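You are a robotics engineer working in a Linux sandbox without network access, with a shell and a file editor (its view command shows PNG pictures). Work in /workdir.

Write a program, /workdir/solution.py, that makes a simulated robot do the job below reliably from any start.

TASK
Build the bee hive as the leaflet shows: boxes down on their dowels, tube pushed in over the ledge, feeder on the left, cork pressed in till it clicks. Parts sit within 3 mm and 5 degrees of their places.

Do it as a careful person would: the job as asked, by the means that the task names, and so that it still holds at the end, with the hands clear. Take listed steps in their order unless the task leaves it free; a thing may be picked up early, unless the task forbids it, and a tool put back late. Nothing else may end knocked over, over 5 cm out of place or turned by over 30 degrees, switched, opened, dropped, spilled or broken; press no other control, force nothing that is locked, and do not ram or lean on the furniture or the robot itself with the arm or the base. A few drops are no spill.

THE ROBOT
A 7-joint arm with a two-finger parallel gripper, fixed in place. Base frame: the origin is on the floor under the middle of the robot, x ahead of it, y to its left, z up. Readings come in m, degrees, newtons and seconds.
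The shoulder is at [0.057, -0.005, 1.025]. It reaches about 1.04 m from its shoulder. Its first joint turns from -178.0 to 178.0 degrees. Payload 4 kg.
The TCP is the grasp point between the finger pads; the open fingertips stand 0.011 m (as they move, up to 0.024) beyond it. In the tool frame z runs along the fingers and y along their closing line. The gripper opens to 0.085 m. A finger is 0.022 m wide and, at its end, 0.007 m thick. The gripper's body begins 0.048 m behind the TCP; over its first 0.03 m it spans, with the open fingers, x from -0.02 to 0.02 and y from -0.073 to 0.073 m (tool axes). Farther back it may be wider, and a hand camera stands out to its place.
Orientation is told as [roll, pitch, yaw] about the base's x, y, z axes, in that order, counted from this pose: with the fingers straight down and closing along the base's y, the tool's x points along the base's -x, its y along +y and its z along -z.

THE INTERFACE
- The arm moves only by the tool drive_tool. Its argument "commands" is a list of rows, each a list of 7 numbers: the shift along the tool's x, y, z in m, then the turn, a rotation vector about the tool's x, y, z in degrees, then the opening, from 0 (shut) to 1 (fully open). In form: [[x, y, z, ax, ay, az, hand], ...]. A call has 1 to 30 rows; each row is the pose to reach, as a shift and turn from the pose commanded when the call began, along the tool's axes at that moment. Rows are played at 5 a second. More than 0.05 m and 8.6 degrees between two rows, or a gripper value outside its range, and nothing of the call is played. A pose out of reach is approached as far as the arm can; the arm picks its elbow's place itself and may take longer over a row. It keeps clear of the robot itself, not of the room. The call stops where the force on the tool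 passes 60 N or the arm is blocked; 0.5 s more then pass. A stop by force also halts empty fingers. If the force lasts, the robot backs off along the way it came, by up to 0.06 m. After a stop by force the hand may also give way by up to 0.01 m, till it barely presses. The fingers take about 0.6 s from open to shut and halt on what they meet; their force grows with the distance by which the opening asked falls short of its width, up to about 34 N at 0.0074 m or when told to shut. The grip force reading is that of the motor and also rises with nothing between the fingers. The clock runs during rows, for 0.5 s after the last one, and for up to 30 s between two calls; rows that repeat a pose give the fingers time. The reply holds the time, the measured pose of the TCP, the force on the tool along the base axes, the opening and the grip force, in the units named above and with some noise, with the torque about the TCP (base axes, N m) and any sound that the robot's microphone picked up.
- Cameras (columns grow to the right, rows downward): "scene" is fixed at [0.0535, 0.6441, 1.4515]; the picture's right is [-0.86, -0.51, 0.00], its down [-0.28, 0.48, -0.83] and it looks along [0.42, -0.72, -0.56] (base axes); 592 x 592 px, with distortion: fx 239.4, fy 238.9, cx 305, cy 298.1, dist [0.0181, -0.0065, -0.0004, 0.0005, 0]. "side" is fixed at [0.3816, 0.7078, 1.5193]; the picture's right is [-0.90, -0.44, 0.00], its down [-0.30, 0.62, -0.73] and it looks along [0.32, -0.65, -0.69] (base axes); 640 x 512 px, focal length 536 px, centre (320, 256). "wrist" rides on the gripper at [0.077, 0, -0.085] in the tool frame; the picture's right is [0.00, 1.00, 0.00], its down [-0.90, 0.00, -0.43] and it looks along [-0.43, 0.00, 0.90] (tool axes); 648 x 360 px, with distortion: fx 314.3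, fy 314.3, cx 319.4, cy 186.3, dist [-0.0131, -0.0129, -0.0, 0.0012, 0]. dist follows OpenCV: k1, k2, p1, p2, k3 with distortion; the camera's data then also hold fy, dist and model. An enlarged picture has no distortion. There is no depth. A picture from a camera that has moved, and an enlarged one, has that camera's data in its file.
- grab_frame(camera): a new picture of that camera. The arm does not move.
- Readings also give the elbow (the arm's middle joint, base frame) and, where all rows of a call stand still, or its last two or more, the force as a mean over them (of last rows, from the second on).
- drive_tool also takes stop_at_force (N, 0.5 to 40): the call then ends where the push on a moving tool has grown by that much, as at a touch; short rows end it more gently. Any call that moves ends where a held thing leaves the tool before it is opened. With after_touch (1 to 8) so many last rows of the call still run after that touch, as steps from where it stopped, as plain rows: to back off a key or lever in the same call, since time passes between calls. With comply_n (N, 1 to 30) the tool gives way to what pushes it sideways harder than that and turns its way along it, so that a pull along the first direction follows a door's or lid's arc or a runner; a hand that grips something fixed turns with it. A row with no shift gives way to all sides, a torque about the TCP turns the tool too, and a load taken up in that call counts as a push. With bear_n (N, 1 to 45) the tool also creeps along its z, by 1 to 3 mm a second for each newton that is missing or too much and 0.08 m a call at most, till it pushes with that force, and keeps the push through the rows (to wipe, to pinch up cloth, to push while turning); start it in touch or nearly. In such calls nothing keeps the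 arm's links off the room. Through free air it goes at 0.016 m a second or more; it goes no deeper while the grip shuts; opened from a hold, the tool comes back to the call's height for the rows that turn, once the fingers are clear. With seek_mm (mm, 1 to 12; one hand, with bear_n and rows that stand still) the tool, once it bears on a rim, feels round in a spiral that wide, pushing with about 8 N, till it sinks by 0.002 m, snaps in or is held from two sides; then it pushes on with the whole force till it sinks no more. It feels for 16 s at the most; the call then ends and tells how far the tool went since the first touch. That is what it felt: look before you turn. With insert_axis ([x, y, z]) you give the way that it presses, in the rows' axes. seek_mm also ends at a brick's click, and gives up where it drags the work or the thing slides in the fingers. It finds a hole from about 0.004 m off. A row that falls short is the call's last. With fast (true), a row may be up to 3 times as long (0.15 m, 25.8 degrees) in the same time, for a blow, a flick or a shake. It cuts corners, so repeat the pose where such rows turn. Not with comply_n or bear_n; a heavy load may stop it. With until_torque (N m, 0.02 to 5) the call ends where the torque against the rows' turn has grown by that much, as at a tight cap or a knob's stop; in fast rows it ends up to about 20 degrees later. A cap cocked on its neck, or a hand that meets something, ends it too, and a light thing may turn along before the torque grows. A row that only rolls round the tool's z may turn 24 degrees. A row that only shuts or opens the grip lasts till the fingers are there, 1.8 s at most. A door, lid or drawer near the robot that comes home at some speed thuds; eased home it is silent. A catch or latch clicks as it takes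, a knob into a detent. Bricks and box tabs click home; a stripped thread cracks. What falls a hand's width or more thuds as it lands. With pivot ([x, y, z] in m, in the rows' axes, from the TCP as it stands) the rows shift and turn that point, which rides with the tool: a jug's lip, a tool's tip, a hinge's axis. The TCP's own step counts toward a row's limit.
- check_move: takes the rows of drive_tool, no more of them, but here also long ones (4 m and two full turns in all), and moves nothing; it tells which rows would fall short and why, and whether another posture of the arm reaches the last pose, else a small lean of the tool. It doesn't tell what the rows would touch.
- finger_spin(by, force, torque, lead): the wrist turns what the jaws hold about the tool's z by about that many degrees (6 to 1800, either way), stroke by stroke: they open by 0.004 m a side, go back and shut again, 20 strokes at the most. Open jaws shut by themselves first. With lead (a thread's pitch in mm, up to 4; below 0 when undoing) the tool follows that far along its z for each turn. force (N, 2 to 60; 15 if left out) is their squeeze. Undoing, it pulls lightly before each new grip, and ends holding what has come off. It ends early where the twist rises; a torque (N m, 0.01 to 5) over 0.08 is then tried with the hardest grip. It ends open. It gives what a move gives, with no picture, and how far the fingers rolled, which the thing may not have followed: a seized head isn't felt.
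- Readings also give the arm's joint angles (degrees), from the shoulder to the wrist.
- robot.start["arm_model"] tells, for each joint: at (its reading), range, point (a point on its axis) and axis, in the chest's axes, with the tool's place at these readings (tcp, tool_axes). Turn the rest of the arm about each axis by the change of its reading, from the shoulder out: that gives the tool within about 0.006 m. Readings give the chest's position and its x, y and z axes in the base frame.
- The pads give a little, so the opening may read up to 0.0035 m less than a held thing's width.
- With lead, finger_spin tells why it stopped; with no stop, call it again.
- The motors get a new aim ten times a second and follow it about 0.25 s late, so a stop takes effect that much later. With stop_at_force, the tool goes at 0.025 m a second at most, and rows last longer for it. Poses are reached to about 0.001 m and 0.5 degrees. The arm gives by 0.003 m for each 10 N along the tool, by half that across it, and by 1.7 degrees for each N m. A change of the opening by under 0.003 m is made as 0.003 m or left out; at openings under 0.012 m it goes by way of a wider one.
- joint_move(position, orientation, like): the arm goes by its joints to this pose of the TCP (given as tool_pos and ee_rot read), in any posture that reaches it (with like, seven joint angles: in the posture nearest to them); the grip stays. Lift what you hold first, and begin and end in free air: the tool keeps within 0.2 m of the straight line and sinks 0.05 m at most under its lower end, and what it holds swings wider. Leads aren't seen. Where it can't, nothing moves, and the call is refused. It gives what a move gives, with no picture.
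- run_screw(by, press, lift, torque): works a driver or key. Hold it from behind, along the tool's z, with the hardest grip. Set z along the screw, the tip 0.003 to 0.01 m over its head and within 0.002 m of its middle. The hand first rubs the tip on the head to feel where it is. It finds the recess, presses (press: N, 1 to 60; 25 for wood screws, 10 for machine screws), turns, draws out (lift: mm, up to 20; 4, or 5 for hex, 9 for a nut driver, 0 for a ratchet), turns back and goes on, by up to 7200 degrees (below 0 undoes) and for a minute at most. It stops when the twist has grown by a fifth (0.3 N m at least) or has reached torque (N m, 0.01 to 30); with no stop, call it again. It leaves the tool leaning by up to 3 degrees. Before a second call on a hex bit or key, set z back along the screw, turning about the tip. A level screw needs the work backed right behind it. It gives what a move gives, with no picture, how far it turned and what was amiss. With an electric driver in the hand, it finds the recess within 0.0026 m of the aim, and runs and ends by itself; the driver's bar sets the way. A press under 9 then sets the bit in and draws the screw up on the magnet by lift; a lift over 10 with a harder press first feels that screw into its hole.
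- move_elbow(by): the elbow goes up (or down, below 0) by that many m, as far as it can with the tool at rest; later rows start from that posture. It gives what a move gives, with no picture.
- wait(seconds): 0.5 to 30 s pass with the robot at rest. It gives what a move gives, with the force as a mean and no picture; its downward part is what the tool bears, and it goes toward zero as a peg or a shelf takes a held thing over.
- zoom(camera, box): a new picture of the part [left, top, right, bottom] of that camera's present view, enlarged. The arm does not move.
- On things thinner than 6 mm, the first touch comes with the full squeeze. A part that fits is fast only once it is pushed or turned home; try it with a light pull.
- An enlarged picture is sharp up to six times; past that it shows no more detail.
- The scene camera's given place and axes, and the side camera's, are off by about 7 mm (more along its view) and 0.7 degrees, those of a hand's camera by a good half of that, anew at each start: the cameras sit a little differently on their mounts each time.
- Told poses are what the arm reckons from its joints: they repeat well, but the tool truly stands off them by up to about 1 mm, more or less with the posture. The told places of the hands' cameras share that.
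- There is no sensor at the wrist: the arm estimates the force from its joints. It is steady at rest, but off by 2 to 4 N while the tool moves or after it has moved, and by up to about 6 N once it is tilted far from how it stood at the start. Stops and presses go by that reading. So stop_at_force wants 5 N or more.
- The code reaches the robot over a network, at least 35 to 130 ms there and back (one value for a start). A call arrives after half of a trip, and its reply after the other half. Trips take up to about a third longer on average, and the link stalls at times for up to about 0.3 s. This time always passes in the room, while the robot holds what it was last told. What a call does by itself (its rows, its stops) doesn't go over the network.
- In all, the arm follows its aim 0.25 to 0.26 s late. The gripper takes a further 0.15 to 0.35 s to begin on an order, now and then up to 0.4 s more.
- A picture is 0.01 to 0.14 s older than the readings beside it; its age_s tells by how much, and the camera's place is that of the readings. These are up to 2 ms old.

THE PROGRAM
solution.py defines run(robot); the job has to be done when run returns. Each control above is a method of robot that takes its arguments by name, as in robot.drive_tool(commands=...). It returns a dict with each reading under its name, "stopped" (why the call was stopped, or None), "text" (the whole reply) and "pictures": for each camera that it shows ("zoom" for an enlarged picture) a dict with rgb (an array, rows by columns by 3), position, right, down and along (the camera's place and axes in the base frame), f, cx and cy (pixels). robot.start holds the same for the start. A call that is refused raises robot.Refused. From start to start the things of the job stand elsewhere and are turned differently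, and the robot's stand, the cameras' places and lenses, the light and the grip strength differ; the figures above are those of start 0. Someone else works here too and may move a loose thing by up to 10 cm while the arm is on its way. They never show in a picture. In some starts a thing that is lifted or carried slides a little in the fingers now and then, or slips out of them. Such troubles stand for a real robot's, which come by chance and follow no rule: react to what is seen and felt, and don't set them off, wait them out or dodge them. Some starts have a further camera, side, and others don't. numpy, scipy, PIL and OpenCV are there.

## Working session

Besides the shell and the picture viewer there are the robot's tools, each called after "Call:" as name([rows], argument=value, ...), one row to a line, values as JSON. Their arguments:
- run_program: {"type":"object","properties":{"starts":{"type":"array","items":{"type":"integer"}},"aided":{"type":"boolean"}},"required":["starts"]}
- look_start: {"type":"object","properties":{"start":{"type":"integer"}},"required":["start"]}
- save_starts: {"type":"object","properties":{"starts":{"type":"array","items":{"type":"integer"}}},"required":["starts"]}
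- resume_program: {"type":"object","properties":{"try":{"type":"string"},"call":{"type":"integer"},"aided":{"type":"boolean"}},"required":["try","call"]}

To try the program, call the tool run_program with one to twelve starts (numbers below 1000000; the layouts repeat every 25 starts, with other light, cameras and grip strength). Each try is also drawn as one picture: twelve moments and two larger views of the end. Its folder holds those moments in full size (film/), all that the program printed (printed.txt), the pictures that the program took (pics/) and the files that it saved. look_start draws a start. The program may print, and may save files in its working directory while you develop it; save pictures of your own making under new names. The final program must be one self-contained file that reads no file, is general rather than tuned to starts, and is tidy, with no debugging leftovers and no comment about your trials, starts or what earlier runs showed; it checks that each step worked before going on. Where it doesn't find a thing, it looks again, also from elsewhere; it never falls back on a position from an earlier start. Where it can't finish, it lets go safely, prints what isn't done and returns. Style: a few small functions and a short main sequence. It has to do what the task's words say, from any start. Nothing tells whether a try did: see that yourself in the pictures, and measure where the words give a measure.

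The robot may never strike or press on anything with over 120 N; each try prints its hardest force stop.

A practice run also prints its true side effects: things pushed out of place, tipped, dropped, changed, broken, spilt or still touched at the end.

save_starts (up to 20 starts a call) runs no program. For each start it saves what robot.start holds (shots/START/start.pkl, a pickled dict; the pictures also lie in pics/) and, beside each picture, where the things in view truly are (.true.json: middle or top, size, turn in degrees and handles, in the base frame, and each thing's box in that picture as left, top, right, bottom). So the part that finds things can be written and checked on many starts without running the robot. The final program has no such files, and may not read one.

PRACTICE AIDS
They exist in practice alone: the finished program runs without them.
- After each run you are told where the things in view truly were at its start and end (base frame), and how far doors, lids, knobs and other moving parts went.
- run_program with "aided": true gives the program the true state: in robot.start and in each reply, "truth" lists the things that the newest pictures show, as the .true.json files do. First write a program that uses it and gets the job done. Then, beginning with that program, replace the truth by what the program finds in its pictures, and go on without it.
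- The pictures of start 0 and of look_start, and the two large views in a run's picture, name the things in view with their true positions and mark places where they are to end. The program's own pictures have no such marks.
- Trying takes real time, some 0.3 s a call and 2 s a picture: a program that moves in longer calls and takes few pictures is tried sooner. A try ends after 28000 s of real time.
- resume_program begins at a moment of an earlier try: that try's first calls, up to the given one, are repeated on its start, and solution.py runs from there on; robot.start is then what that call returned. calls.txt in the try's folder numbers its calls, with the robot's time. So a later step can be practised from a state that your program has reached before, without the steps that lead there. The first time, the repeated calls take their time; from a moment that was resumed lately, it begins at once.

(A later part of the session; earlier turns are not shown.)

```bash
cd /workdir; cat src/c_arm.py; cat build.sh; cat src/z_dev.py
```

```text
# ---------------------------------------------------------------- the arm

SHOULDER, WRIST, UP = np.array([60, 0, 1025]), np.array([0, 0, -309.5]), np.array([0, 0, 1])
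UPPER_ARM, FOREARM, OPEN = 421, 314, 85


def stance(T):
    """Position, lean about x and y, and yaw; the yaw is counted from the last joint's stop."""
    lean = unit(np.cross(UP, -T[:3, 2])) * angle(UP, -T[:3, 2])
    yaw, ahead = heading((pose(0, 0, 0, *-lean) @ T @ DOWN)[:, 0]), heading(carry(T, WRIST) - SHOULDER)
    return np.r_[T[:3, 3], lean[:2], (yaw - ahead) % 360 + ahead]


def strain(T, most=726):
    """How awkward a pose of the tool is for the arm; infinite where the arm can't take it."""
    wrist = carry(T, WRIST) - SHOULDER
    far = norm(wrist)
    if not 300 < far < most or wrist[0] < 100 or T[2, 2] > -0.48:
        return np.inf
    hinge = unit(np.cross(UP, wrist))
    drop = np.degrees(np.arccos((far ** 2 + FOREARM ** 2 - UPPER_ARM ** 2) / (2 * far * FOREARM)))
    forearm = unit(carry(pose(0, 0, 0, *hinge * drop), wrist))
    twist = abs(stance(T)[5] - heading(wrist) - 180)
    if np.cross(forearm, T[:3, 2]) @ hinge < 0.2 or angle(forearm, T[:3, 2]) > 114 or twist > 160:
        return np.inf
    return (angle(UP, -T[:3, 2]) / 15) ** 2 + (max(far - 690, 0) / 20) ** 2 + (twist / 130) ** 4


def raised(T, z):
    """The pose at least at a height, leaning outward as far as the reach demands."""
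    T = pose(z=max(z - T[2, 3], 0)) @ T
    spot, hinge = pose(*T[:3, 3]), unit(np.cross(T[:3, 3] - SHOULDER, UP))
    leans = (spot @ pose(0, 0, 0, *hinge * a) @ inv(spot) @ T for a in range(0, 60, 2))
    return next((lean for lean in leans if norm(carry(lean, WRIST) - SHOULDER) < 728), T)


def line(A, B, step, turn, pivot=np.zeros(3)):
    """Poses from A to B, along which a point of the tool goes straight."""
    a, b = (np.r_[carry(T, pivot), stance(T)[3:]] for T in (A, B))
    n = int(max(norm(b[:3] - a[:3]) / step, norm(b[3:] - a[3:]) / turn)) + 1
    return [pose(*v[:5]) @ pose(rz=v[5]) @ DOWN @ pose(*-pivot) for v in np.linspace(a, b, n + 1)[1:]]


def cheapest(options, allowed):
    """Of rows that begin with a cost, the cheapest that is allowed."""
    options = sorted((option for option in options if option[0] < np.inf), key=lambda option: option[0])
    return next((option for option in options if allowed(*option[1:])), None)


class Arm:
    def __init__(self, robot):
        self.robot, self.opening, self.snaps = robot, OPEN, 0
        self.read(robot.start)

    def read(self, reply):
        self.T = pose(*np.multiply(reply["tool_pos"], 1000))
        self.T[:3, :3] = Rotation.from_euler("xyz", reply["ee_rot"], degrees=True).as_matrix() @ DOWN[:3, :3]
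        self.width = 1000 * reply["grip_width"]
        self.snaps += "snap" in str(reply.get("heard"))
        return reply

    def unfold(self):
        """Takes the posture with the elbow up and the wrist in the middle of its range."""
        self.read(self.robot.joint_move(position=[0.55, 0, 1.23], orientation=[0, 35, 180],
                                        like=[0, 10, 0, 70, 0, 60, 0]))

    def play(self, poses, **options):
        steps = [numbers(inv(self.T) @ T) for T in poses]
        rows = np.array([[*step[:3] / 1000, *step[3:], self.opening / OPEN] for step in steps])
        return self.read(self.robot.drive_tool(commands=rows.tolist(), **options))

    def move(self, T, step=32, turn=7, pivot=np.zeros(3), **options):
        while True:
            poses = line(self.T, T, step, turn, pivot)
            reply = self.play(poses[:22], **options)
            if reply["stopped"] or norm((poses[:22][-1] - self.T)[:3, 3]) > 15:
                raise Trouble(f"the arm stopped short ({reply['stopped'] or 'out of reach'})")
            if len(poses) <= 22:
                return

    def settle(self, T):
        """Goes the last bit slowly and comes to rest."""
        reply = self.play(line(self.T, T, 8, 3) + [T] * 2)
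        if reply["stopped"]:
            raise Trouble(f"the arm stopped short ({reply['stopped']})")

    def creep(self, shift, force):
        """Goes straight on till it meets a force."""
        n = min(30, int(norm(shift)) + 1)
        return self.play([pose(*shift * (i + 1) / n) @ self.T for i in range(n)], stop_at_force=force)

    def grip(self, opening):
        if opening != self.opening:
            self.opening = opening
            self.play([self.T] * 3)
#!/bin/bash
cd /workdir
{ cat src/a_shapes.py; for f in src/b_vision.py src/c_arm.py src/d_job.py; do echo; echo; cat $f; done; } > tmp/core.py
if [ "$1" = final ]; then cp tmp/core.py solution.py; else { cat tmp/core.py; echo; echo; cat src/z_dev.py; [ -n "$1" ] && cat $1; } > solution.py; fi
python3 -c "import ast;ast.parse(open('solution.py').read())" && python3 -c "exec(open('solution.py').read())" && wc -l tmp/core.py
# ================================================================ development wrapper
import time as _time, pickle as _pickle, traceback as _tb, re as _re
np.set_printoptions(suppress=True, precision=2, linewidth=170)
_S = dict(n=0, shot=None, bench=None, truth=None, calls=[], fits=[], t=0)
def _log(*a):
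    with open('log.txt', 'a') as f: print('[%3d %5.0f]' % (len(_S['calls']), _S['t']), *a, file=f)
def _flush():
    shot, b = _S['shot'], _S['bench']
    if shot is None: return
    _S['shot'] = None
    im = np.uint8(np.clip(shot.rgb, 0, 255))[..., ::-1].copy()
    try:
        for th in b.known() + ([b.load] if b.load else []):
            rows = shot.edges(th.shape, th.T)
            for u in shot.pixels(carry(th.T, rows[:, :3])): cv2.circle(im, tuple(np.int32(u * 16)), 13, (255, 0, 255), -1, cv2.LINE_AA, 4)
    except Exception as e: _log('overlay', e)
    cv2.imwrite('v%03d_%s.jpg' % (_S['shotcall'], _S['why']), im)
class _Robot:
    def __init__(s, r): s._r = r; s.start = r.start; s.Refused = r.Refused
    def __getattr__(s, name):
        def call(**kw):
            _flush()
            r = getattr(s._r, name)(**kw)
            keep = {k: v for k, v in r.items() if k != 'pictures'}
            keep['pictures'] = {k: {a: b for a, b in v.items() if a != 'rgb'} for k, v in r.get('pictures', {}).items()}
            _S['calls'].append((name, kw, keep)); _S['t'] = r.get('time', _S['t'])
            if r.get('truth'): _S['truth'] = r['truth']
            odd = [l for l in r['text'].split('\n') if not l.startswith(('chest', 'elbow', 'time', 'tool_pos', 'ee_rot', 'wrist_force', 'ft_torque', 'grip_width', 'gripper_force', 'joint', 'mean force'))]
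            if name != 'zoom' and (r.get('stopped') or odd or kw.get('stop_at_force', 10) != 10 or 'bear_n' in kw):
                _log('   ', name, {k: v for k, v in kw.items() if k != 'commands'}, 'pos', r['tool_pos'], 'F', r['wrist_force'], 'M', r['ft_torque'], 'w', r['grip_width'], 'STOP' if r.get('stopped') else '', ' | '.join(odd).replace('the force on the tool changed by as much as was asked; the commanded pose now lies on the row\'s line, as far along', 'touch'))
            return r
        return call
def _truth(part):
    key = dict(nest='blue', brood='green', lower='yellow', upper='yellow', lid='red', entrance='bamboo', cork='cork', feeder='syrup').get(part.name.split()[0])
    ts = [t for t in _S['truth'] or [] if key and t['name'].startswith(key)]
    if not ts or part.T is None: return ''
    t = min(ts, key=lambda t: norm(np.array(t['centre']) * 1000 - part.centre))
    return 'err %s yawerr %.1f tilt %s' % (part.centre - np.array(t['centre']) * 1000, (heading(part.T[:, 0]) - 90 - t['yaw'] + 180) % 360 - 180, t['tilt'])
def _wrap(cls, name, after):
    f = getattr(cls, name)
    def g(self, *a, **k):
        _S['fits'] = []; t0 = _time.process_time()
        try: r = f(self, *a, **k)
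        except Trouble as e:
            _log(name, 'TROUBLE', e, 'fits', np.array(sorted(_S['fits'])[-4:])); raise
        _log(name, after(self, r, *a), 'fits', np.array(sorted(_S['fits'])[-3:]), 'cpu %.1f' % (_time.process_time() - t0))
        return r
    setattr(cls, name, g)
_refine = refine
def refine(*a, **k):
    r = _refine(*a, **k); _S['fits'].append(r[0]); return r
_recognise = recognise
def recognise(shot, part, place, *a, **k):
    r = _recognise(shot, part, place, *a, **k); _log('    recognise', part.name, place[:2].round(), 'level %.0f %.2f' % (a[0], r[0])); return r
_shot = Bench.shot
def _shot2(self, *a):
    s = _shot(self, *a); import sys
    _S.update(shot=s, bench=self, shotcall=len(_S['calls']), why=sys._getframe(1).f_code.co_name)
    _S.setdefault('shots', {})[len(_S['calls'])] = dict(mount=self.mount, grey=self.grey, tool=self.arm.T, width=self.arm.width, table=self.table, grasp=self.grasp, load=self.load and self.load.name, things={t.name: t.T for t in [self.floor, self.block, self.leaflet] + self.parts})
    return s
Bench.shot = _shot2
def _st(T): return np.r_[T[:3, 3], stance(T)[3:]].round(0)
_wrap(Bench, 'calibrate', lambda s, r: ('mount', numbers(s.mount), 'floor', numbers(s.floor.T)))
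_wrap(Bench, 'locate', lambda s, r, p, *a: '%s at %s off goal %s %s' % (p.name, numbers(p.T), numbers(inv(p.goal) @ p.T), _truth(p)))
_wrap(Bench, 'check_neighbours', lambda s, r, p: np.array(_S['fits']))
_wrap(Builder, 'plan', lambda s, r, p: '%s final %s grasp %.0f w%d pick %.1f %s place %.1f %s' % (p.name, r[3], r[0].cost, r[0].width, r[1][0], _st(r[1][1]), r[2][0], _st(r[2][1])))
_wrap(Builder, 'pick', lambda s, r, p, *a: 'width %.1f' % s.arm.width)
_ch = Builder.check_hold
def _ch2(self, *a):
    _S['g0'] = self.grasp; return _ch(self, *a)
Builder.check_hold = _ch2
_wrap(Builder, 'check_hold', lambda s, r: 'change %s off goal %s w %.1f %s' % (numbers(pose(z=-12) @ inv(s.grasp) @ _S['g0'] @ pose(z=12)), numbers(inv(s.load.goal) @ s.load.T), s.arm.width, _truth(s.load)))
_run = run
def run(robot):
    try: _run(_Robot(robot))
    except Exception: _log(_tb.format_exc()); print(_tb.format_exc()[-700:])
    _flush()
    _pickle.dump(dict(calls=_S['calls'], shots=_S.get('shots')), open('calls.pkl', 'wb'))
    b = _S['bench']; print('built', sum(not p.loose for p in b.parts), 'calls', len(_S['calls']), 'time', _S['t'], 'cpu %.0f' % _time.process_time())
```

```bash
cd /workdir; cat src/d_job.py
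```

```text
# ---------------------------------------------------------------- finding things

GOOD = 0.62                                 # share of a shape's edges that must agree with a picture
SAG = 8                                     # allowance for a load that slides down in the fingers
SIGHT = pose(77, 0, -85) @ pose(ry=-16)     # a ray of the camera that is well clear of the fingers
LOOKOUTS = [pose(*SHOULDER) @ pose(rz=side) @ pose(out, 0, 210) @ pose(rz=180) @ pose(ry=lean) @ DOWN
            for side, out, lean in ((0, 500, 35), (32, 500, 35), (-32, 500, 35), (15, 620, 30), (-15, 620, 30),
                                    (20, 400, 25), (-20, 400, 25), (52, 550, 30), (-52, 550, 30))]


def offset(part, A, B):
    """Distance and angle between two poses of a part."""
    turn = (angle(A[:3, 2], B[:3, 2]) if part.shape.turned
            else min(norm(numbers(inv(A) @ B @ pose(rz=a))[3:]) for a in part.spins))
    return norm(carry(A, part.shape.middle) - carry(B, part.shape.middle)), turn


class Bench:
    """Knows where things are, and moves the hand among them."""

    def __init__(self, robot):
        self.robot, self.arm = robot, Arm(robot)
        self.floor, self.block, self.leaflet = make_fittings()
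        self.parts = make_parts(self.floor)
        self.mount, self.grey, self.table = pose(), None, 740
        self.load = self.grasp = None   # the part in the hand, and the tool's pose in that part

    def known(self):
        return [thing for thing in [self.floor, self.block, self.leaflet] + self.parts
                if thing.T is not None and thing is not self.load]

    def clear(self, T, cloud, margin, apart_from=()):
        P = carry(T, cloud)
        return P[:, 2].min() > self.table + min(margin, 2) and not any(
            thing.shape.holds(carry(inv(thing.T), P), margin).any()
            for thing in self.known() if thing not in apart_from)

    def travel(self, goal):
        """Goes up, over and down, no higher than needed; a load stays low for as long as it has room."""
        arm, start = self.arm, self.arm.T
        cloud, pivot, lowest = hand_cloud(round(arm.width)), np.zeros(3), self.table + 170

        def free(T, margin):
            return self.clear(T, cloud, margin) and carry(T, cloud)[:, 2].min() > self.table + min(margin, 10)
        if self.load:
            points = carry(inv(self.grasp), self.load.shape.points)
            cloud, pivot, lowest = np.vstack([cloud, points, points + SAG * UP]), points.mean(0), self.table
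            level = line(start, pose(z=min(start[2, 3] - goal[2, 3], 0)) @ goal, 12, 5, pivot)
            level = list(takewhile(lambda T: strain(T) < np.inf and free(T, 10), level))
            start = next((T for T in level[:2:-1] if free(T, 40)), start)
        for z in max(lowest, min(start[2, 3], goal[2, 3])) + np.arange(0, 420, 10):
            stops = [start, raised(start, z), raised(goal, z), goal]
            if all(free(T, margin) for A, B, margin in zip(stops[1:], stops[2:], (10 if self.load else 18, 0))
                   for T in line(A, B, 12, 5, pivot)):
                for stop in stops:
                    if norm(numbers(inv(arm.T) @ stop)) > 4:
                        arm.move(stop, pivot=pivot)
                return arm.settle(goal)
        raise Trouble("there is no free way")

    def shot(self, target=None, size=None):
        """A picture of all that the camera sees, or of so many mm round a target."""
        lens = self.robot.start["pictures"]["wrist"]
        whole = np.array(lens["rgb"].shape[1::-1])
        corner, span = 0 * whole, whole
        if target is not None:
            x, y, z = carry(inv(self.arm.T @ CAMERA @ self.mount), target)
            span = whole * np.clip(lens["f"] * size / z / whole[1], 1 / 6, 1)
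            corner = np.clip(np.array([lens["cx"], lens["cy"]]) + lens["f"] * np.array([x, y]) / z - span / 2,
                             0, whole - span)
        box = np.r_[corner, corner + span].astype(int).tolist()
        data = self.robot.zoom(camera="wrist", box=box)["pictures"]["zoom"]
        self.grey = table_grey(data["rgb"]) if self.grey is None else self.grey
        screens = [(Shape(fingers(self.arm.width)), self.arm.T)] + [(thing.shape, thing.T) for thing in self.known()]
        return Shot(data, self.mount, self.grey, screens)

    def face(self, part, distance, slant, side=0):
        """Brings the camera before a part, about so far off the vertical and turned about so far aside."""
        ahead = pose(*part.centre) @ pose(rz=heading(part.centre - SHOULDER) + 180)
        options = []
        for turn, lean, back in product(around(150, 15), around(56, 7), (0, 60, 120)):
            T = ahead @ pose(rz=turn) @ pose(ry=lean) @ DOWN @ pose(z=-distance - back) @ inv(SIGHT)
            misfit = ((abs(lean) - slant) / 5) ** 2 + ((turn - side) / 30) ** 2 + back / 10
            options.append((strain(T, 720) + misfit, T))
        head = carry(part.T, part.shape.points[part.shape.points[:, 2] > part.shape.middle[2] + 2][::7])

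        def hidden(T):
            return np.any([other.shape.hides(carry(inv(other.T), head), carry(inv(other.T) @ T, SIGHT[:3, 3]))
                           for other in self.known() if other is not part] + [np.zeros(len(head))], 0).mean()
        for most in (0.15, 0.5):
            choice = cheapest(options, lambda T: self.clear(T, hand_cloud(OPEN), 25) and hidden(T) < most)
            if choice:
                self.travel(choice[1])
                self.arm.grip(OPEN)
                return self.shot(part.centre, 100 if part.small else 1.1 * part.span)
        raise Trouble("there is no free view of it")

    def scan(self, wanted):
        """Looks over the table, from one place after another, till the wanted things are found."""
        for lookout in LOOKOUTS:
            if all(thing.T is not None for thing in wanted):
                return
            self.travel(lookout)
            self.arm.grip(OPEN)
            overview = self.shot()
            if self.leaflet.T is None:
                self.leaflet.T = find_leaflet(overview, self.leaflet, self.table)
            self.identify(overview, wanted if self.floor.T is None else wanted + [self.block])
        if any(thing.T is None for thing in wanted):
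            raise Trouble("not found: " + ", ".join(thing.name for thing in wanted if thing.T is None))

    def identify(self, overview, wanted):
        """Takes a closer picture of each patch that may be a missing thing, and of such a thing's seat."""
        for small, colour in product((False, True), HUES):
            kind = [thing for thing in wanted if (thing.small, thing.colours[0]) == (small, colour)]
            places = patches(overview, kind[0], self.known(), self.table) if kind else []
            places += [carry(thing.goal, thing.shape.middle) for thing in kind
                       if thing.support and not thing.support.loose]
            for place in places:
                missing = [thing for thing in kind if thing.T is None]
                if missing:
                    shot = self.shot(place, 120 if small else 1.4 * kind[0].span)
                    quality, T, thing = best((*self.examine(shot, thing, place), thing) for thing in missing)
                    if quality > (0.73 if thing.shape.turned else GOOD):
                        thing.T = T

    def examine(self, shot, part, place):
        """The best fit of a part in the direction of a place, on the table or on top of a known thing."""
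        if part is self.floor:
            return recognise(shot, part, place, self.table, part.rests, (20, 20, 10, 0.5, 0.5, 10))
        tops = [(thing, solid, carry(thing.T, solid.high)[2]) for thing in self.known() if thing.T[2, 2] > 0.99
                for solid in thing.shape.solids if isinstance(solid, Block)]
        core, fits = part.shape.middle + 0.85 * (part.shape.points - part.shape.middle), []
        for thing, solid, level in [(None, None, self.table)] + tops:
            spot = place + (place - shot.eye) * (level + 20 - place[2]) / (place - shot.eye)[2]
            borne = not thing or solid.holds(carry(inv(thing.T), [*spot[:2], level]), part.span / 6)
            if borne and not any(other.shape.solids[0].holds(carry(inv(other.T), spot), -part.span / 12)
                                 for other in self.known() if other is not part):
                fits.append(recognise(shot, part, spot, level, part.rests))
        return best(fit for fit in fits if fit[0] > 0 and self.clear(fit[1], core, -2, [part]))

    def calibrate(self):
        """Finds the floor board's place and the camera's seat on the hand from several views of the board."""
        floor, shots, guesses = self.floor, [], []
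        self.scan([floor])
        for slant, side in ((0, 0), (20, 90), (28, 135), (20, -90), (28, -135)):
            shots.append(self.face(floor, 290, slant, side))
            guess = sweep(shots[-1], floor.shape, [floor.T], grid(around(30, 3), around(30, 3), [0]), 3)
            guesses.append(best(refine(shots[-1], floor.shape, T, (20, 20, 20, 1, 1, 3)) for T in guess)[1])

        def poses(v):
            return [shot.T @ inv(shot.T @ pose(*v[:6]) @ pose(*slack)) @ floor.T @ pose(*v[6:12])
                    for shot, slack in zip(shots, v[12:].reshape(-1, 6))]
        sigma = np.r_[[4] * 3, [0.4] * 3, [30] * 3, 0.3, 0.3, 5, ([0.3] * 3 + [0.05] * 3) * len(shots)]
        v = adjust(shots, floor.shape, poses, sigma, (4, 3, 2, 1.2, 0.8), guesses)
        self.mount, T = pose(*v[:6]), floor.T @ pose(*v[6:12])
        floor.T = pose(*T[:3, 3], rz=heading(T[:, 0]))
        self.table = floor.T[2, 3] + floor.shape.bounds.low[2]

    def locate(self, part, side=0):
        """Takes a close look at a part, in its seat or wherever it is."""
        self.scan(self.parts)
        shot = self.face(part, 260, 35 if part.small else 0, side)
        quality, T, seated = 0, None, offset(part, part.T, part.goal)[0] < 20
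        if seated and part.small:
            depths = np.outer(np.arange(-1, part.depth + 2, 0.5), part.goal[:3, 2])
            quality, T = best(refine(shot, part.shape, T, (0.4, 0.4, 3, 0.1, 0.1, 0.1), T, NARROW)
                              for T in [part.goal] + sweep(shot, part.shape, [part.goal], depths, 1))
        if quality < GOOD:
            guesses = [part.T] + sweep(shot, part.shape, [part.T], grid(*[around(12, 1.5)] * 3), 1.5)
            quality, T = best(refine(shot, part.shape, T, LOOSE) for T in guesses)
        if quality < GOOD or not seated:
            penalty = 0.2 if part.small else 0.08
            quality, T = max((quality, T), self.examine(shot, part, part.centre),
                             key=lambda fit: fit[0] - penalty * (fit[1] is T))
        if quality < GOOD:
            part.T = None
            raise Trouble("it is not where it was")
        part.T = facing(shot, part, T) if part.marks else T

    def check_neighbours(self, part):
        """Makes sure that the loose things round a part are where they were."""
        shot = self.shot()
        for other in self.known():
            rows = other.shape.seen_from(carry(inv(other.T), shot.eye))
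            if (other.loose and 0 < norm(other.centre - part.centre) < (other.span + part.span) / 2 + 60
                    and len(shot.edges(other.shape, other.T)) > 0.4 * len(rows)):
                quality, T = refine(shot, other.shape, other.T, (2, 2, 0.5, 0.1, 0.1, 2))
                other.T = T if quality > 0.5 else None
        self.scan(self.parts)


# ---------------------------------------------------------------- handling

ROOM = 11       # by which the fingers are opened wider than a part
DETOUR = 20     # the cost of setting a part down on its way


def link(starts, ends, care):
    """The cheapest grasp that serves at both ends of a move: cost, grasp, and the two ways."""
    return min(((care * grasp.cost + starts[grasp][0] + ends[grasp][0], grasp, starts[grasp], ends[grasp])
                for grasp in starts if grasp in ends), key=lambda route: route[0], default=(np.inf,))


class Builder(Bench):
    def __init__(self, robot):
        super().__init__(robot)
        self.spots = []                     # places on the table that big parts have left
        self.origin = self.girth = None     # where the part in the hand came from, and its width there

    def holds(self, part, T, grasps, rolls=(0,)):
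        """For each grasp that can hold the part at a pose, the best way: cost, tool pose and spun part."""
        spins, ways = [T @ pose(rz=a) for a in part.spins], {}

        def allowed(tool, spun, margin, cloud):
            return (self.clear(tool, cloud, 1.5, [part])
                    and not part.shape.holds(carry(inv(spun) @ tool, cloud), 1.5).any()
                    and all(self.clear(pose(z=up) @ tool @ pose(z=-back), cloud, margin, [part, part.support])
                            for up, back in ((0, 0), (0, 25), (0, 50), (70, 0), (70, 50), (140, 25))))
        for grasp in grasps:
            options, cloud = [], hand_cloud(grasp.width + ROOM)
            for roll in rolls:
                rolled = grasp.tool @ pose(z=12, rx=roll) @ pose(z=-12)
                for spun in spins:
                    tool = pose(z=0.4 * abs(roll)) @ spun @ rolled
                    cost = strain(tool) + strain(pose(z=25) @ tool) + roll ** 2 / 2 + 4 * (roll != 0)
                    options += [(cost, tool, spun, 9, cloud), (cost + 4, tool, spun, 3, cloud)]
            ways[grasp] = cheapest(options, allowed)
        return {grasp: way[:3] for grasp, way in ways.items() if way}

    def stops(self, part):
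        """Poses on the table at which the part could be set down and taken anew."""
        spots = sorted(self.spots + [part.centre], key=lambda spot: norm(spot - part.centre))[:4]
        poses = [resting(part, rest, *spot[:2], self.table, yaw) for spot, rest in product(spots, part.rests[:2])
                 for yaw in ([0] if part.shape.turned and rest[2, 2] > 0.5 else range(0, 360, 45))]
        return [T for T in poses if self.clear(pose(z=3) @ T, part.shape.points, 25, [part])]

    def plan(self, part):
        """A grasp, the way to take the part with it, the way to set it down, and whether that is its place."""
        across = [grasp for grasp in part.grasps if abs(grasp.tool[2, 1]) < 0.5]
        ends, routes = self.holds(part, part.goal, across), []
        for rolls in ((0,), around(21, 3)):
            starts = self.holds(part, part.T, part.grasps, rolls)
            routes.append((*link(starts, ends, 2), True))
            for T in self.stops(part) if starts and routes[-1][0] > 2 * DETOUR else []:
                stops = self.holds(part, T, [grasp for grasp in part.grasps if grasp in starts or grasp in ends])
                cost, *route = link(starts, stops, 1)
                cost += DETOUR + min(link(stops, ends, 2)[0], 120) + norm(T[:3, 3] - part.centre) / 40
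                routes.append((cost, *route, False))
            cost, *route = min(routes, key=lambda route: route[0])
            if cost < 150:
                break
        if cost == np.inf:
            raise Trouble("there is no way to take it")
        return route

    def pick(self, part, grasp, tool, spun):
        arm = self.arm
        arm.grip(grasp.width + ROOM)
        self.travel(tool @ pose(z=-50))
        quality, part.T = refine(self.shot(part.centre, 90 if part.small else 300), part.shape, spun,
                                 (4, 4, 0.3, 0.1, 0.1, 2))
        if quality < 0.5:
            raise Trouble("it has been moved")
        tool = part.T @ inv(spun) @ tool
        arm.move(tool, step=5, stop_at_force=10)
        arm.settle(tool)
        arm.grip(0)
        if not -4.5 < arm.width - grasp.width < 3:
            arm.grip(grasp.width + ROOM)
            raise Trouble("the fingers have missed it")
        self.load, self.grasp, self.origin, self.girth = part, grasp.tool, part.T, grasp.width
        if not part.small and part.centre[2] < self.table + 35:
            self.spots.append(part.centre)
        way = part.goal[:3, 2] if offset(part, part.T, part.goal)[0] < part.depth + 5 else UP
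        arm.move(raised(pose(*30 * way) @ arm.T, 0), step=8)

    def check_hold(self):
        """Measures how the part sits in the fingers; it may have slid or turned between them."""
        part, arm = self.load, self.arm
        part.T = arm.T @ inv(self.grasp)
        if arm.width < self.girth - 5:
            raise Trouble("it has slipped out")
        shot, pads = self.shot(part.centre, 90 if part.small else 300), arm.T @ pose(z=12)
        turns = [pads @ pose(ry=a) @ inv(pads) @ part.T for a in around(24, 3)]
        guesses = sweep(shot, part.shape, turns, grid(around(16, 1), [0], around(16, 1)) @ pads[:3, :3].T, 1)
        sigma = (1.5, 0.7, 3, 0.5, 1, 0.5) if part.small else (5, 2, 5, 3, 5, 1)
        quality, T = refine(shot, part.shape, part.T, sigma, pads, NARROW)
        fits = [(quality + 0.1 * part.small + 0.03, T), refine(shot, part.shape, part.T, sigma, pads)]
        fits += [refine(shot, part.shape, T, sigma, pads, spans) for T, spans in product(guesses[:2], (WIDE, NARROW))]
        quality, T = best(fits)
        if quality < 0.55:
            raise Trouble("it can't be made out in the fingers")
        part.T, self.grasp = T, inv(T) @ arm.T

    def line_up(self, wanted):
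        for _ in range(4):
            self.arm.settle(wanted @ self.grasp)
            self.check_hold()
            distance, turn = offset(self.load, self.load.T, wanted)
            if distance < 0.7 and turn < 0.8:
                return
        self.arm.settle(wanted @ self.grasp)

    def place(self, goal, way, depth, push):
        """Lines the held part up before its goal and moves it in against a way, till it bears."""
        arm = self.arm
        self.travel(pose(*way * (depth + 12 + SAG * way[2])) @ goal @ self.grasp)
        self.check_hold()
        aside = unit(np.cross(way, arm.T[:3, 1]))
        for shift in (0, 0, 2, -2):
            self.line_up(pose(*way * (depth + 5) + aside * shift) @ goal)
            arm.creep(-way * (depth + 10 + push), push)
            if (arm.T @ inv(self.grasp) - goal)[:3, 3] @ way < max(depth / 2, 5):
                return self.let_go(way)
        arm.settle(pose(*way * (depth + 5)) @ goal @ self.grasp)
        raise Trouble("it won't go in")

    def let_go(self, way):
        part, arm = self.load, self.arm
        part.T, self.load = arm.T @ inv(self.grasp), None
        arm.grip(self.girth + ROOM)
        arm.move(raised(pose(*way * 40) @ arm.T, 0), step=10)

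    def free_hand(self):
        """A part that is still in the hand goes back where it came from; one that has fallen counts as lost."""
        if self.load and self.arm.width < self.girth - 5:
            self.load.T, self.load = None, None
        if self.load:
            self.travel(pose(z=25) @ self.origin @ self.grasp)
            self.arm.creep(-45 * UP, 8)
            self.let_go(UP)

    def move_on(self, part):
        """Takes the part to its place, or to a stop from which it can be taken there."""
        self.check_neighbours(part)
        grasp, (_, tool, spun), (_, _, goal), final = self.plan(part)
        self.pick(part, grasp, tool, spun)
        self.place(goal, *((goal[:3, 2], part.depth, part.push) if final else (UP, 0, 6)))

    def press(self, part):
        """Pushes a plug home with the shut fingers."""
        arm, way = self.arm, part.goal[:3, 2]
        end = part.T @ pose(z=part.shape.bounds.high[2] + 15)
        tools = [end @ pose(rz=a) @ pose(ry=slant) @ DOWN @ pose(z=5 - tips(0))
                 for a, slant in product(range(0, 360, 30), around(90, 6))]
        choice = cheapest([(strain(T), T) for T in tools],
                          lambda T: self.clear(pose(*-way * 15) @ T, hand_cloud(0), 3, [part]))
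        if not choice:
            raise Trouble("there is no way to press it")
        arm.grip(0)
        self.travel(choice[1])
        force, snaps = 34 if part.presses else part.push, arm.snaps
        arm.creep(-way * (20 + force), force)
        arm.move(choice[1], step=10)
        part.presses = 0 if arm.snaps > snaps else max(part.presses - 1, 0)

    def build(self, part):
        """Works on a part till a close look shows it in its place."""
        troubles, tolerance = [], 1.5 if part.small else 3
        for attempt in range(20):
            try:
                self.free_hand()
                self.locate(part, (0, 0, 60, -60)[attempt % 4])
                distance, turn = offset(part, part.T, part.goal)
                if distance < tolerance and turn < 3.5 and not part.presses:
                    part.loose = False
                    return
                if part.small and distance < part.depth - 2 and turn < 7:
                    self.press(part)
                    tolerance = 3
                else:
                    self.move_on(part)
            except Trouble as trouble:
                print(f"{part.name}: {trouble}")
                troubles.append(str(trouble))
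                if troubles.count(str(trouble)) > 3:
                    break
        raise Trouble(f"the {part.name} would not go in place")


def run(robot):
    builder = Builder(robot)
    try:
        builder.arm.unfold()
        builder.calibrate()
        for part in builder.parts:
            builder.build(part)
    except (Trouble, robot.Refused) as trouble:
        print(f"Stopped: {trouble}")
```

```bash
cd /workdir; cat src/b_vision.py
```

```text
# ---------------------------------------------------------------- seeing

HUES = {"warm": (42, 19, 0.17), "blue": (215, 22, 0.3), "green": (122, 38, 0.17),
        "red": (358, 14, 0.35), "brown": (17, 7, 0.35)}    # hue, its spread, least saturation
STILL = (20, 20, 0.4, 0.1, 0.1, 10)                        # how far a thing on the table may be off its guess
LOOSE = (5, 5, 5, 5, 5, 5)
WIDE, NARROW = (4, 2.5, 1.5, 0.8, 0.5), (1.2, 0.8, 0.5)     # how far edges are sought, round by round


class Shot:
    """An undistorted picture with the camera's pose and the things that may be in the way."""

    def __init__(self, data, mount, grey, screens):
        u, _, v = np.linalg.svd(np.c_[data["right"], data["down"], data["along"]])
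        told = pose(*np.multiply(data["position"], 1000))
        told[:3, :3] = u @ v
        self.T, self.f, self.c = told @ mount, data["f"], np.array([data["cx"], data["cy"]])
        self.eye, self.screens = self.T[:3, 3], screens
        self.rgb = cv2.GaussianBlur(np.float32(data["rgb"]), (0, 0), 0.7)
        self.hsv = cv2.cvtColor(self.rgb / np.float32(grey), cv2.COLOR_RGB2HSV)

    def pixels(self, P):
        Q = carry(inv(self.T), P)
        return self.c + self.f * Q[..., :2] / np.maximum(Q[..., 2:], 1)

    def scale(self, point):
        return self.f / norm(point - self.eye)

    def shows(self, P, apart_from=None):
        uv = self.pixels(P)
        free = ((uv > 3) & (uv < np.array(self.rgb.shape[1::-1]) - 4)).all(-1)
        for shape, T in self.screens:
            if shape is not apart_from:
                free &= ~shape.hides(carry(inv(T), P), carry(inv(T), self.eye), margin=-0.8)
        return free

    def edges(self, shape, T):
        rows = shape.seen_from(carry(inv(T), self.eye))
        return rows[self.shows(carry(T, rows[:, :3]), shape)]

    def normals(self, rows, T):
        uv = self.pixels(carry(T, rows[:, :3]))
        return uv, unit(self.pixels(carry(T, rows[:, :3] + 0.1 * rows[:, 3:])) - uv)[:, ::-1] * [1, -1]

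    def mask(self, colour):
        hue, spread, least = HUES[colour]
        return np.float32((hue_gap(self.hsv[..., 0], hue) < spread) & (self.hsv[..., 1] > least)
                          & (self.hsv[..., 2] > 0.2))


def sample(image, uv, how=cv2.INTER_LINEAR):
    flat = np.float32(uv).reshape(len(uv), -1, 2)
    return cv2.remap(image, flat, None, how).reshape(uv.shape[:-1] + image.shape[2:])


def hue_gap(a, b):
    return abs((a - b + 180) % 360 - 180)


def table_grey(rgb):
    """The commonest nearly neutral colour."""
    rgb = cv2.blur(np.float32(rgb), (5, 5)).reshape(-1, 3) + 1
    rgb = rgb[rgb[:, 1] > 60]
    tint, mode = np.log(rgb[:, ::2] / rgb[:, 1:2]), 0
    for reach in (0.35, 0.2, 0.12, 0.08):
        near = norm(tint - mode, axis=1) < reach
        mode = np.median(tint[near], 0)
    return np.median(rgb[near], 0)


def match(shot, shape, T, span):
    """Pairs the shape's edges with the picture's, up to span mm away: points, pixels, normals, weights, gaps."""
    rows = shot.edges(shape, T)
    if len(rows) < 12:
        raise Trouble("it is out of sight")
    uv, n = shot.normals(rows, T)
    span = max(2.5, span * shot.scale(carry(T, shape.middle)))
    steps, along = around(span + 1, 0.5), n[:, None, None, ::-1] * [1, -1] * around(2, 1)[:, None]
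    profile = sample(shot.rgb, uv[:, None, None] + n[:, None, None] * steps[:, None, None] + along,
                     cv2.INTER_CUBIC).mean(2)
    slope = norm(profile[:, 2:] - profile[:, :-2], axis=-1)
    a, b, c = slope[:, :-2], slope[:, 1:-1], slope[:, 2:]
    merit = (b >= a) * (b > c) * (b > 3) * np.sqrt(b) * np.exp(-(steps[2:-2] / span) ** 2)
    best = np.arange(len(rows)), merit.argmax(1)
    gap = steps[2:-2][best[1]] + np.clip(0.25 * (a - c)[best] / np.minimum((a - 2 * b + c)[best], -1e-6), -1, 1)
    return rows[:, :3], uv + n * gap[:, None], n, (merit[best] > 0) * np.minimum(b[best] / 15, 1), gap


def adjust(shots, shape, poses, sigma, spans, guesses):
    """The numbers v, of spread sigma, for which poses(v) puts the shape's edges on those of each shot."""
    v = np.zeros(len(sigma))
    for span in spans:
        pairs = [match(shot, shape, T, span) for shot, T in zip(shots, guesses)]

        def misfit(v):
            out = [v / sigma]
            for shot, T, (P, uv, n, weight, _) in zip(shots, poses(v), pairs):
                soft = max(0.6, span * shot.scale(T[:3, 3]) / 4)
                gap = ((shot.pixels(carry(T, P)) - uv) * n).sum(1) / soft
                out.append(weight * np.sign(gap) * np.sqrt(np.log1p(gap ** 2)) * soft)
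            return np.concatenate(out)
        v = v + least_squares(lambda d: misfit(v + d), 0 * v, max_nfev=8).x
        guesses = poses(v)
    return v


def refine(shot, shape, T, sigma, frame=None, spans=WIDE):
    """Improves a pose; sigma is counted in the frame. Gives the share of edges that agree, and the pose."""
    frame = pose(*carry(T, shape.middle)) if frame is None else frame
    rest = inv(frame) @ T
    try:
        v = adjust([shot], shape, lambda v: [frame @ pose(*v) @ rest], np.array(sigma), spans, [T])
        T = frame @ pose(*v) @ rest
        *_, weight, gap = match(shot, shape, T, 0.7)
    except Trouble:
        return 0, T
    return np.mean((weight > 0.25) & (abs(gap) < max(1.1, 0.3 * shot.scale(T[:3, 3])))), T


def sweep(shot, shape, guesses, shifts, step):
    """Tries each guess at each shift; gives each one's best place, the likeliest first."""
    blur = max(1, 0.6 * step * shot.scale(carry(guesses[0], shape.middle)))
    gx, gy = (cv2.Sobel(shot.rgb, -1, *d) for d in ((1, 0), (0, 1)))
    lines = cv2.Canny(np.int16(gx), np.int16(gy), 16, 32, L2gradient=True) > 0
    ways = unit(np.dstack([(gx * gx - gy * gy).sum(2), 2 * (gx * gy).sum(2)])) * lines[..., None]
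    ways = cv2.GaussianBlur(np.float32(ways), (0, 0), blur) * np.float32(blur * 2.5)
    found = []
    for T in guesses:
        rows = shot.edges(shape, T)
        if len(rows) >= 12:
            rows = rows[::len(rows) // 200 + 1]
            n = shot.normals(rows, T)[1]
            seen = sample(ways, shot.pixels(carry(T, rows[:, :3]) + shifts[:, None]))
            score = np.clip((seen * np.c_[n[:, 0] ** 2 - n[:, 1] ** 2, 2 * n.prod(1)]).sum(2), 0, 1).mean(1)
            found.append((score.max(), pose(*shifts[score.argmax()]) @ T))
    return [T for _, T in sorted(found, key=lambda pair: -pair[0])]


def resting(part, rest, x, y, table, yaw):
    T = pose(rz=yaw) @ rest @ pose(*-part.shape.middle)
    return pose(x, y, table - carry(T, part.shape.points)[:, 2].min()) @ T


def best(fits):
    return max(fits, key=lambda fit: fit[0], default=(0, None))


def recognise(shot, part, place, level, rests, sigma=STILL):
    """The best fit of a part that lies near a place, in one of the given ways."""
    step, turn, fits = (1.5, 8, []) if part.small else (3, 5, [])
    shifts = grid(around(22 * step, step), around(22 * step, step), [0])
    for rest in rests:
        yaws = [0] if part.shape.turned and abs(rest[2, 2]) > 0.5 else np.arange(0, part.period, turn)
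        guesses = sweep(shot, part.shape, [resting(part, rest, *place[:2], level, a) for a in yaws], shifts, step)
        fits += [refine(shot, part.shape, T, sigma) for T in guesses[:3]]
        fits += [(quality - 0.12, T) for quality, T in [refine(shot, part.shape, T, LOOSE) for T in guesses[:2]]]
    return best(fits)


def find_leaflet(shot, leaflet, table):
    """Its pose, if it stands at the back of the table."""
    guesses = [resting(leaflet, leaflet.rests[0], 1000, y, table, yaw - 90)
               for y, yaw in product(around(400, 200), around(30, 3))]
    guesses = sweep(shot, leaflet.shape, guesses, grid(around(180, 6), around(108, 6), [0]), 6)
    quality, T = best(refine(shot, leaflet.shape, T, STILL, spans=(12, 6, 3)) for T in guesses[:4])
    return T if quality > 0.8 and len(shot.edges(leaflet.shape, T)) > 100 else None


def colours(shot, part, T, P):
    """Hue, saturation and brightness at those of a part's points that show."""
    P = carry(T, P[~part.shape.hides(P, carry(inv(T), shot.eye))])
    uv = shot.pixels(P[shot.shows(P, part.shape)])
    return sample(shot.hsv, uv, cv2.INTER_NEAREST).T if len(uv) > 3 else np.zeros((3, 0))


def facing(shot, part, T):
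    """Of the quarter turns of a box or lid, the one whose marks lie on unpainted patches."""
    turns = [T @ pose(rz=a) for a in range(0, 360 // len(part.spins), 90)]
    rim = grid(around(45, 5), [63], [part.shape.solids[0].high[2] + 0.5])
    paint = np.median((np.hstack([colours(shot, part, turn, rim)[0] for turn in turns]) + 90) % 360) - 90

    def bare(hue, saturation, brightness):
        wood = np.clip(hue_gap(hue, paint) / 8, 0, 1) * (hue_gap(hue, 30) < 30) * (saturation > 0.2)
        return np.median(wood + (saturation <= 0.2) * (brightness > 0.8)) - 0.5 if len(hue) else 0
    votes = [sum(bare(*colours(shot, part, turn, P)) for P in part.marks) for turn in turns]
    if np.diff(np.sort(votes))[-1] < 0.3:
        raise Trouble("its front can't be told")
    return turns[np.argmax(votes)]


def patches(shot, part, known, table):
    """Places with a patch of the part's colour and size that no known thing explains, the clearest first."""
    colour, explained = part.colours[0], np.zeros(shot.rgb.shape[:2], np.uint8)
    for other in sorted(known, key=lambda other: other.centre[2]):
        outline = cv2.convexHull(np.int32(shot.pixels(carry(other.T, other.shape.solids[0].cloud(8)))))
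        cv2.fillConvexPoly(explained, outline, int(colour in other.colours))
    mask = shot.mask(colour) * (1 - cv2.dilate(explained, np.ones((5, 5), np.uint8)))
    cell, radius = 3, 15 if part.shape.turned else 30 if part.small else 80
    places = grid(np.arange(200, 1160, cell), np.arange(-850, 850, cell), [table + (20 if part.small else 30)])
    places = places.reshape(-1, 960 // cell, 3)
    plan = sample(mask, shot.pixels(places))
    disc = cv2.getStructuringElement(cv2.MORPH_ELLIPSE, (2 * (radius // cell) + 1,) * 2)
    share = cv2.GaussianBlur(cv2.filter2D(plan, -1, disc / disc.sum()), (0, 0), radius / cell / 3)
    clearness = share - cv2.blur(plan, (3 * len(disc),) * 2)
    peaks = ((share > 0.2) & (clearness > 0.08) & (share == cv2.dilate(share, disc))
             & (norm(places[..., :2], axis=-1) < 1080))
    return list(places[peaks][np.argsort(-clearness[peaks])][:6])
```

```bash
cd /workdir; cat tmp/lg.sh; cat tmp/replay.py; cat tmp/plansim.py; ls runs | tail -20
```

```text
#!/bin/bash
# usage: lg.sh run [from] [to]
awk -v a=${2:-0} -v b=${3:-9999} '{n=substr($0,2,3)+0; if (n>=a && n<=b) print}' runs/$1/log.txt | sed -E 's/ +/ /g; s/\[ /[/g; s/ cpu [0-9.]+//; s/fits \[.* ([0-9.]+) ?\]$/q \1/' | cut -c1-${W:-210}
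import sys, pickle, glob, time
exec(open('/workdir/tmp/core.py').read())
np.set_printoptions(suppress=True, precision=2, linewidth=170)
class Run:
    def __init__(s, d):
        s.d = d; x = pickle.load(open(d + '/calls.pkl', 'rb')); s.calls, s.shots = x['calls'], x['shots']
        s.files = dict(zip([i + 1 for i, c in enumerate(s.calls) if c[0] == 'zoom'], sorted(glob.glob(d + '/pics/*_zoom.png'))))
    def get(s, i):
        m = s.shots[i]; things = list(make_fittings()); things += make_parts(things[0])
        for t in things: t.T = m['things'].get(t.name)
        data = dict(s.calls[i - 1][2]['pictures']['zoom'], rgb=cv2.imread(s.files[i])[..., ::-1])
        screens = [(Shape(fingers(m['width'])), m['tool'])] + [(t.shape, t.T) for t in things if t.T is not None and t.name != m['load']]
        return Shot(data, m['mount'], m['grey'], screens), {t.name: t for t in things}, m
    def truth(s, i): return s.calls[i - 1][2].get('truth')
def draw(shot, items, gain=1):
    im = np.uint8(np.clip(shot.rgb * gain, 0, 255))[..., ::-1].copy()
    for shape, T in items:
        for u in shot.pixels(carry(T, shot.edges(shape, T)[:, :3])): cv2.circle(im, tuple(np.int32(u * 16)), 13, (255, 0, 255), -1, cv2.LINE_AA, 4)
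    return im
def mont(ims, cols=2, name='/workdir/tmp/a.png'):
    ims = ims + [0 * ims[0]] * (-len(ims) % cols)
    cv2.imwrite(name, np.vstack([np.hstack(ims[i:i + cols]) for i in range(0, len(ims), cols)]))
"""Offline planner check with true places and a perfect arm."""
import sys, json, time, pickle
exec(open('/workdir/tmp/core.py').read())
np.set_printoptions(suppress=True, precision=1, linewidth=170)
class F:
    start = dict(tool_pos=[.55, 0, 1.23], ee_rot=[0, 35, 180], grip_width=.085)
class A(Arm):
    def play(self, poses, **o):
        for T in poses:
            far = norm(carry(T, WRIST) - SHOULDER); self.worst = max(self.worst, far)
        self.T = poses[-1]; self.width = self.opening if self.opening or not self.want else self.want
        return dict(stopped=None)
def setup(k, rng=None):
    b = Builder(F); b.arm = A(F); b.arm.worst = 0; b.arm.want = 0; b.shot = lambda *a: None
    tr = json.load(open(f'/workdir/shots/{k}/pics/000_scene.true.json'))['things']
    ys = sorted([t for t in tr if t['name'].startswith('yellow')], key=lambda t: -t['centre'][0])
    get = lambda n: [t for t in tr if t['name'].startswith(n)][0]
    for p, t in zip(b.parts, [get('blue'), get('bamboo'), get('green'), *ys, get('red'), get('cork'), get('syrup')]):
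        c = np.array(t['centre']) * 1000; lying = p.name == 'entrance tube' or t['tilt'] > 45
        yaw = t['yaw'] + (270 if p.name == 'entrance tube' else 90)
        if p.name == 'feeder' and lying: yaw = {9: 90, 20: 200}.get(k, yaw)
        p.T = resting(p, p.rests[1] if lying else p.rests[0], *c[:2], 740, yaw)
    fl = pickle.load(open('/workdir/tmp/floors.pkl', 'rb'))[k]
    b.floor.T = pose(*fl[:2], 770)
    b.leaflet.T = pose(fl[0] + 260, fl[1] + 280, 741, rz=-88) @ pose(rx=60)
    for t in tr:
        if t['name'] == 'feeder block': b.block.T = pose(*np.array(t['centre'][:2]) * 1000, 740, rz=t['yaw'])
    return b
def move(b, p):
    out = []
    for _ in range(5):
        try:
            t0 = time.time()
            b.face(p, 260, 35 if p.small else 0)
            g, s, e, final = b.plan(p)
            b.arm.grip(g.width + ROOM); b.travel(s[1] @ pose(z=-50)); b.arm.move(s[1]); b.arm.want = b.girth = g.width; b.arm.grip(0)
            b.load, b.grasp = p, g.tool
            if not p.small: b.spots.append(p.centre)
            b.arm.move(raised(b.arm.T, b.arm.T[2, 3] + 30))
            goal = e[2]; way, depth = (goal[:3, 2], p.depth) if final else (UP, 0)
            b.travel(pose(*way * (depth + 12 + SAG * way[2])) @ goal @ g.tool); b.arm.move(goal @ g.tool); b.let_go(way); b.arm.want = 0
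            out.append('%s %.0f+%.0f+%.0f%s%s' % (p.name[:4], g.cost, s[0], e[0], '' if final else ' VIA%.0f' % angle(goal[:3, 2], UP), ' (%.0fs)' % (time.time() - t0) if time.time() - t0 > 10 else ''))
            if final:
                b.face(p, 260, 35 if p.small else 0)
                if p.presses: b.press(p)
                break
        except Trouble as t:
            out.append('%s FAIL %s' % (p.name, t)); p.T = p.goal; b.load = None; b.arm.T = Arm(F).T; break
    else: out.append('LOOP')
    p.loose = False
    return ', '.join(out)
def simulate(b, tag):
    print(tag, ', '.join(move(b, p) for p in b.parts), '| worst %.0f' % b.arm.worst, flush=True)
def dropped(seed):
    rng = np.random.default_rng(seed); b = setup(seed % 25); i = rng.choice([1, 6, 6, 6, 7])
    for p in b.parts[:i]:
        if not p.small: b.spots.append(p.centre)
        p.T = p.goal; p.loose = False
    p = b.parts[i]; Fl = b.floor.T[:3, 3]
    while True:
        xy = Fl[:2] + rng.uniform([-190, -60], [200, 450]) * (1 if rng.random() < .6 else .45)
        rest = p.rests[1 if i == 1 else rng.choice([0, 1, 1, 1, 2])]; yaw = rng.uniform(0, 360)
        Ts = [resting(p, rest, *xy, z, yaw) for z in (740, 750, 769) + ((960,) if i > 1 else ())]
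        Ts = [T for T in Ts if b.clear(pose(z=.5) @ T, np.vstack([p.shape.points, p.shape.middle]), 0, [p])]
        if Ts and (Ts[0][2, 3] < 760 + 60 * (rest[2, 2] < -.5) or not b.clear(pose(z=-3) @ Ts[0], p.shape.points, 0, [p])):
            p.T = Ts[0]
            if not (abs(p.centre - Fl)[:2] < 70).all() or p.centre[2] > 900: break
    print(seed, (p.centre - Fl).round(), 'tilt %.0f yaw %.0f' % (angle(p.T[:3, 2], UP), yaw), move(b, p), flush=True)
if __name__ == '__main__':
    for k in sys.argv[1:]:
        if k[0] == 'd': dropped(int(k[1:]))
        else: simulate(setup(int(k)), k)
010_start9
011_start5
012_start5
013_start0
013_start17
013_start20
013_start9
014_start0
015_start0
016_start0
016_start20
016_start9
017_start1
017_start20
017_start3
017_start4
017_start6
017_start7
017_start8
017_start9
```

```bash
cd /workdir; W=230 tmp/lg.sh 017_start4 0 999 | grep -v -e recognise -e check_neigh | grep -n -B2 -A1 -e "TROUBLE" | head -50
```

```text
27-[131 260] locate lower honey box at [843.59 -143.4 740.76 -0.02 0. -99.07] off goal [174.55 -233.17 -130.46 -0.02 0. -98.96] err [-1.41 -0.4 0.76] yawerr 179.9 tilt 0 q 0.91
28-[132 260] plan lower honey box final True grasp 0 w20 pick 4.7 [850. -84. 777. -3. -16. 171.] place 2.7 [609. 87. 907. 16. -0. 270.] fits []
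29:[137 272] pick TROUBLE it has been moved fits [0.24]
30:[142 278] locate TROUBLE it is not where it was q 0.62
31-[149 296] locate lower honey box at [912.68 -141.43 740.68 -0.02 -0. 76.2 ] off goal [243.65 -231.06 -130.54 -0.02 -0. 76.31] err [-1.32 -0.42 0.68] yawerr 0.2 tilt 0 q 0.96
--
39-[177 350] plan upper honey box final True grasp 0 w20 pick 0.0 [604. -44. 775. 0. 0. 187.] place 0.0 [670. 150. 940. 0. 0. 180.] fits []
40-[183 366] drive_tool {'stop_at_force': 10} pos [0.6032, -0.0449, 0.797] F [-1.0, -3.8, 0.0] M [0.29, -0.03, 0.17] w 0.0312 STOP stopped in row 8: touch as the tool got
41:[183 366] pick TROUBLE the arm stopped short (stopped in row 8: the force on the tool changed by as much as was asked; the commanded pose now lies on the row's line, as far along as the tool got) fits [0.84]
42-[188 372] locate upper honey box at [611.28 -103.76 741.1 0.02 0.03 7.19] off goal [-57.84 -193.98 -165.12 0.02 0.03 7.3 ] err [-0.71 0.23 1.1 ] yawerr 0.2 tilt 0 q 0.94
43-[189 372] plan upper honey box final True grasp 0 w20 pick 0.0 [604. -44. 775. 0. 0. 187.] place 0.0 [670. 150. 940. 0. 0. 180.] fits []
44-[195 389] drive_tool {'stop_at_force': 10} pos [0.6034, -0.0451, 0.7934] F [-0.1, -2.4, 0.8] M [0.18, 0.13, 0.16] w 0.0307 STOP stopped in row 9: touch as the tool got
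45:[195 389] pick TROUBLE the arm stopped short (stopped in row 9: the force on the tool changed by as much as was asked; the commanded pose now lies on the row's line, as far along as the tool got) fits [0.87]
46-[200 396] locate upper honey box at [611.22 -104.07 740.86 -0. 0.01 7.18] off goal [-57.89 -194.29 -165.35 -0. 0.01 7.29] err [-0.77 -0.06 0.86] yawerr 0.2 tilt 0 q 0.93
47-[201 396] plan upper honey box final True grasp 0 w20 pick 0.0 [604. -45. 775. -0. 0. 187.] place 0.0 [670. 150. 940. 0. 0. 180.] fits []
48-[207 414] drive_tool {'stop_at_force': 10} pos [0.6031, -0.0453, 0.7774] F [-0.1, -1.4, -1.0] M [0.26, 0.19, 0.19] w 0.0307 STOP stopped in row 11: touch as the tool got
49:[207 414] pick TROUBLE the arm stopped short (stopped in row 11: the force on the tool changed by as much as was asked; the commanded pose now lies on the row's line, as far along as the tool got) fits [0.83]
50-[212 421] locate upper honey box at [611.47 -103.51 740.85 -0.04 0.01 -172.82] off goal [-57.64 -193.73 -165.37 -0.04 0.01 -172.7 ] err [-0.52 0.49 0.85] yawerr -179.8 tilt 0 q 0.94
51-[213 421] plan upper honey box final True grasp 0 w20 pick 0.0 [604. -44. 775. 0. 0. 187.] place 0.0 [670. 150. 940. 0. 0. 180.] fits []
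52-[219 440] drive_tool {'stop_at_force': 10} pos [0.603, -0.0451, 0.7807] F [-0.1, -1.2, -0.4] M [0.23, 0.18, 0.21] w 0.0312 STOP stopped in row 11: touch as the tool got
53:[219 440] pick TROUBLE the arm stopped short (stopped in row 11: the force on the tool changed by as much as was asked; the commanded pose now lies on the row's line, as far along as the tool got) fits [0.86]
54-[224 447] locate upper honey box at [610.9 -103.65 740.84 -0.05 0.03 -172.85] off goal [-58.21 -193.87 -165.38 -0.05 0.03 -172.74] err [-1.09 0.34 0.84] yawerr -179.8 tilt 0 q 0.93
```

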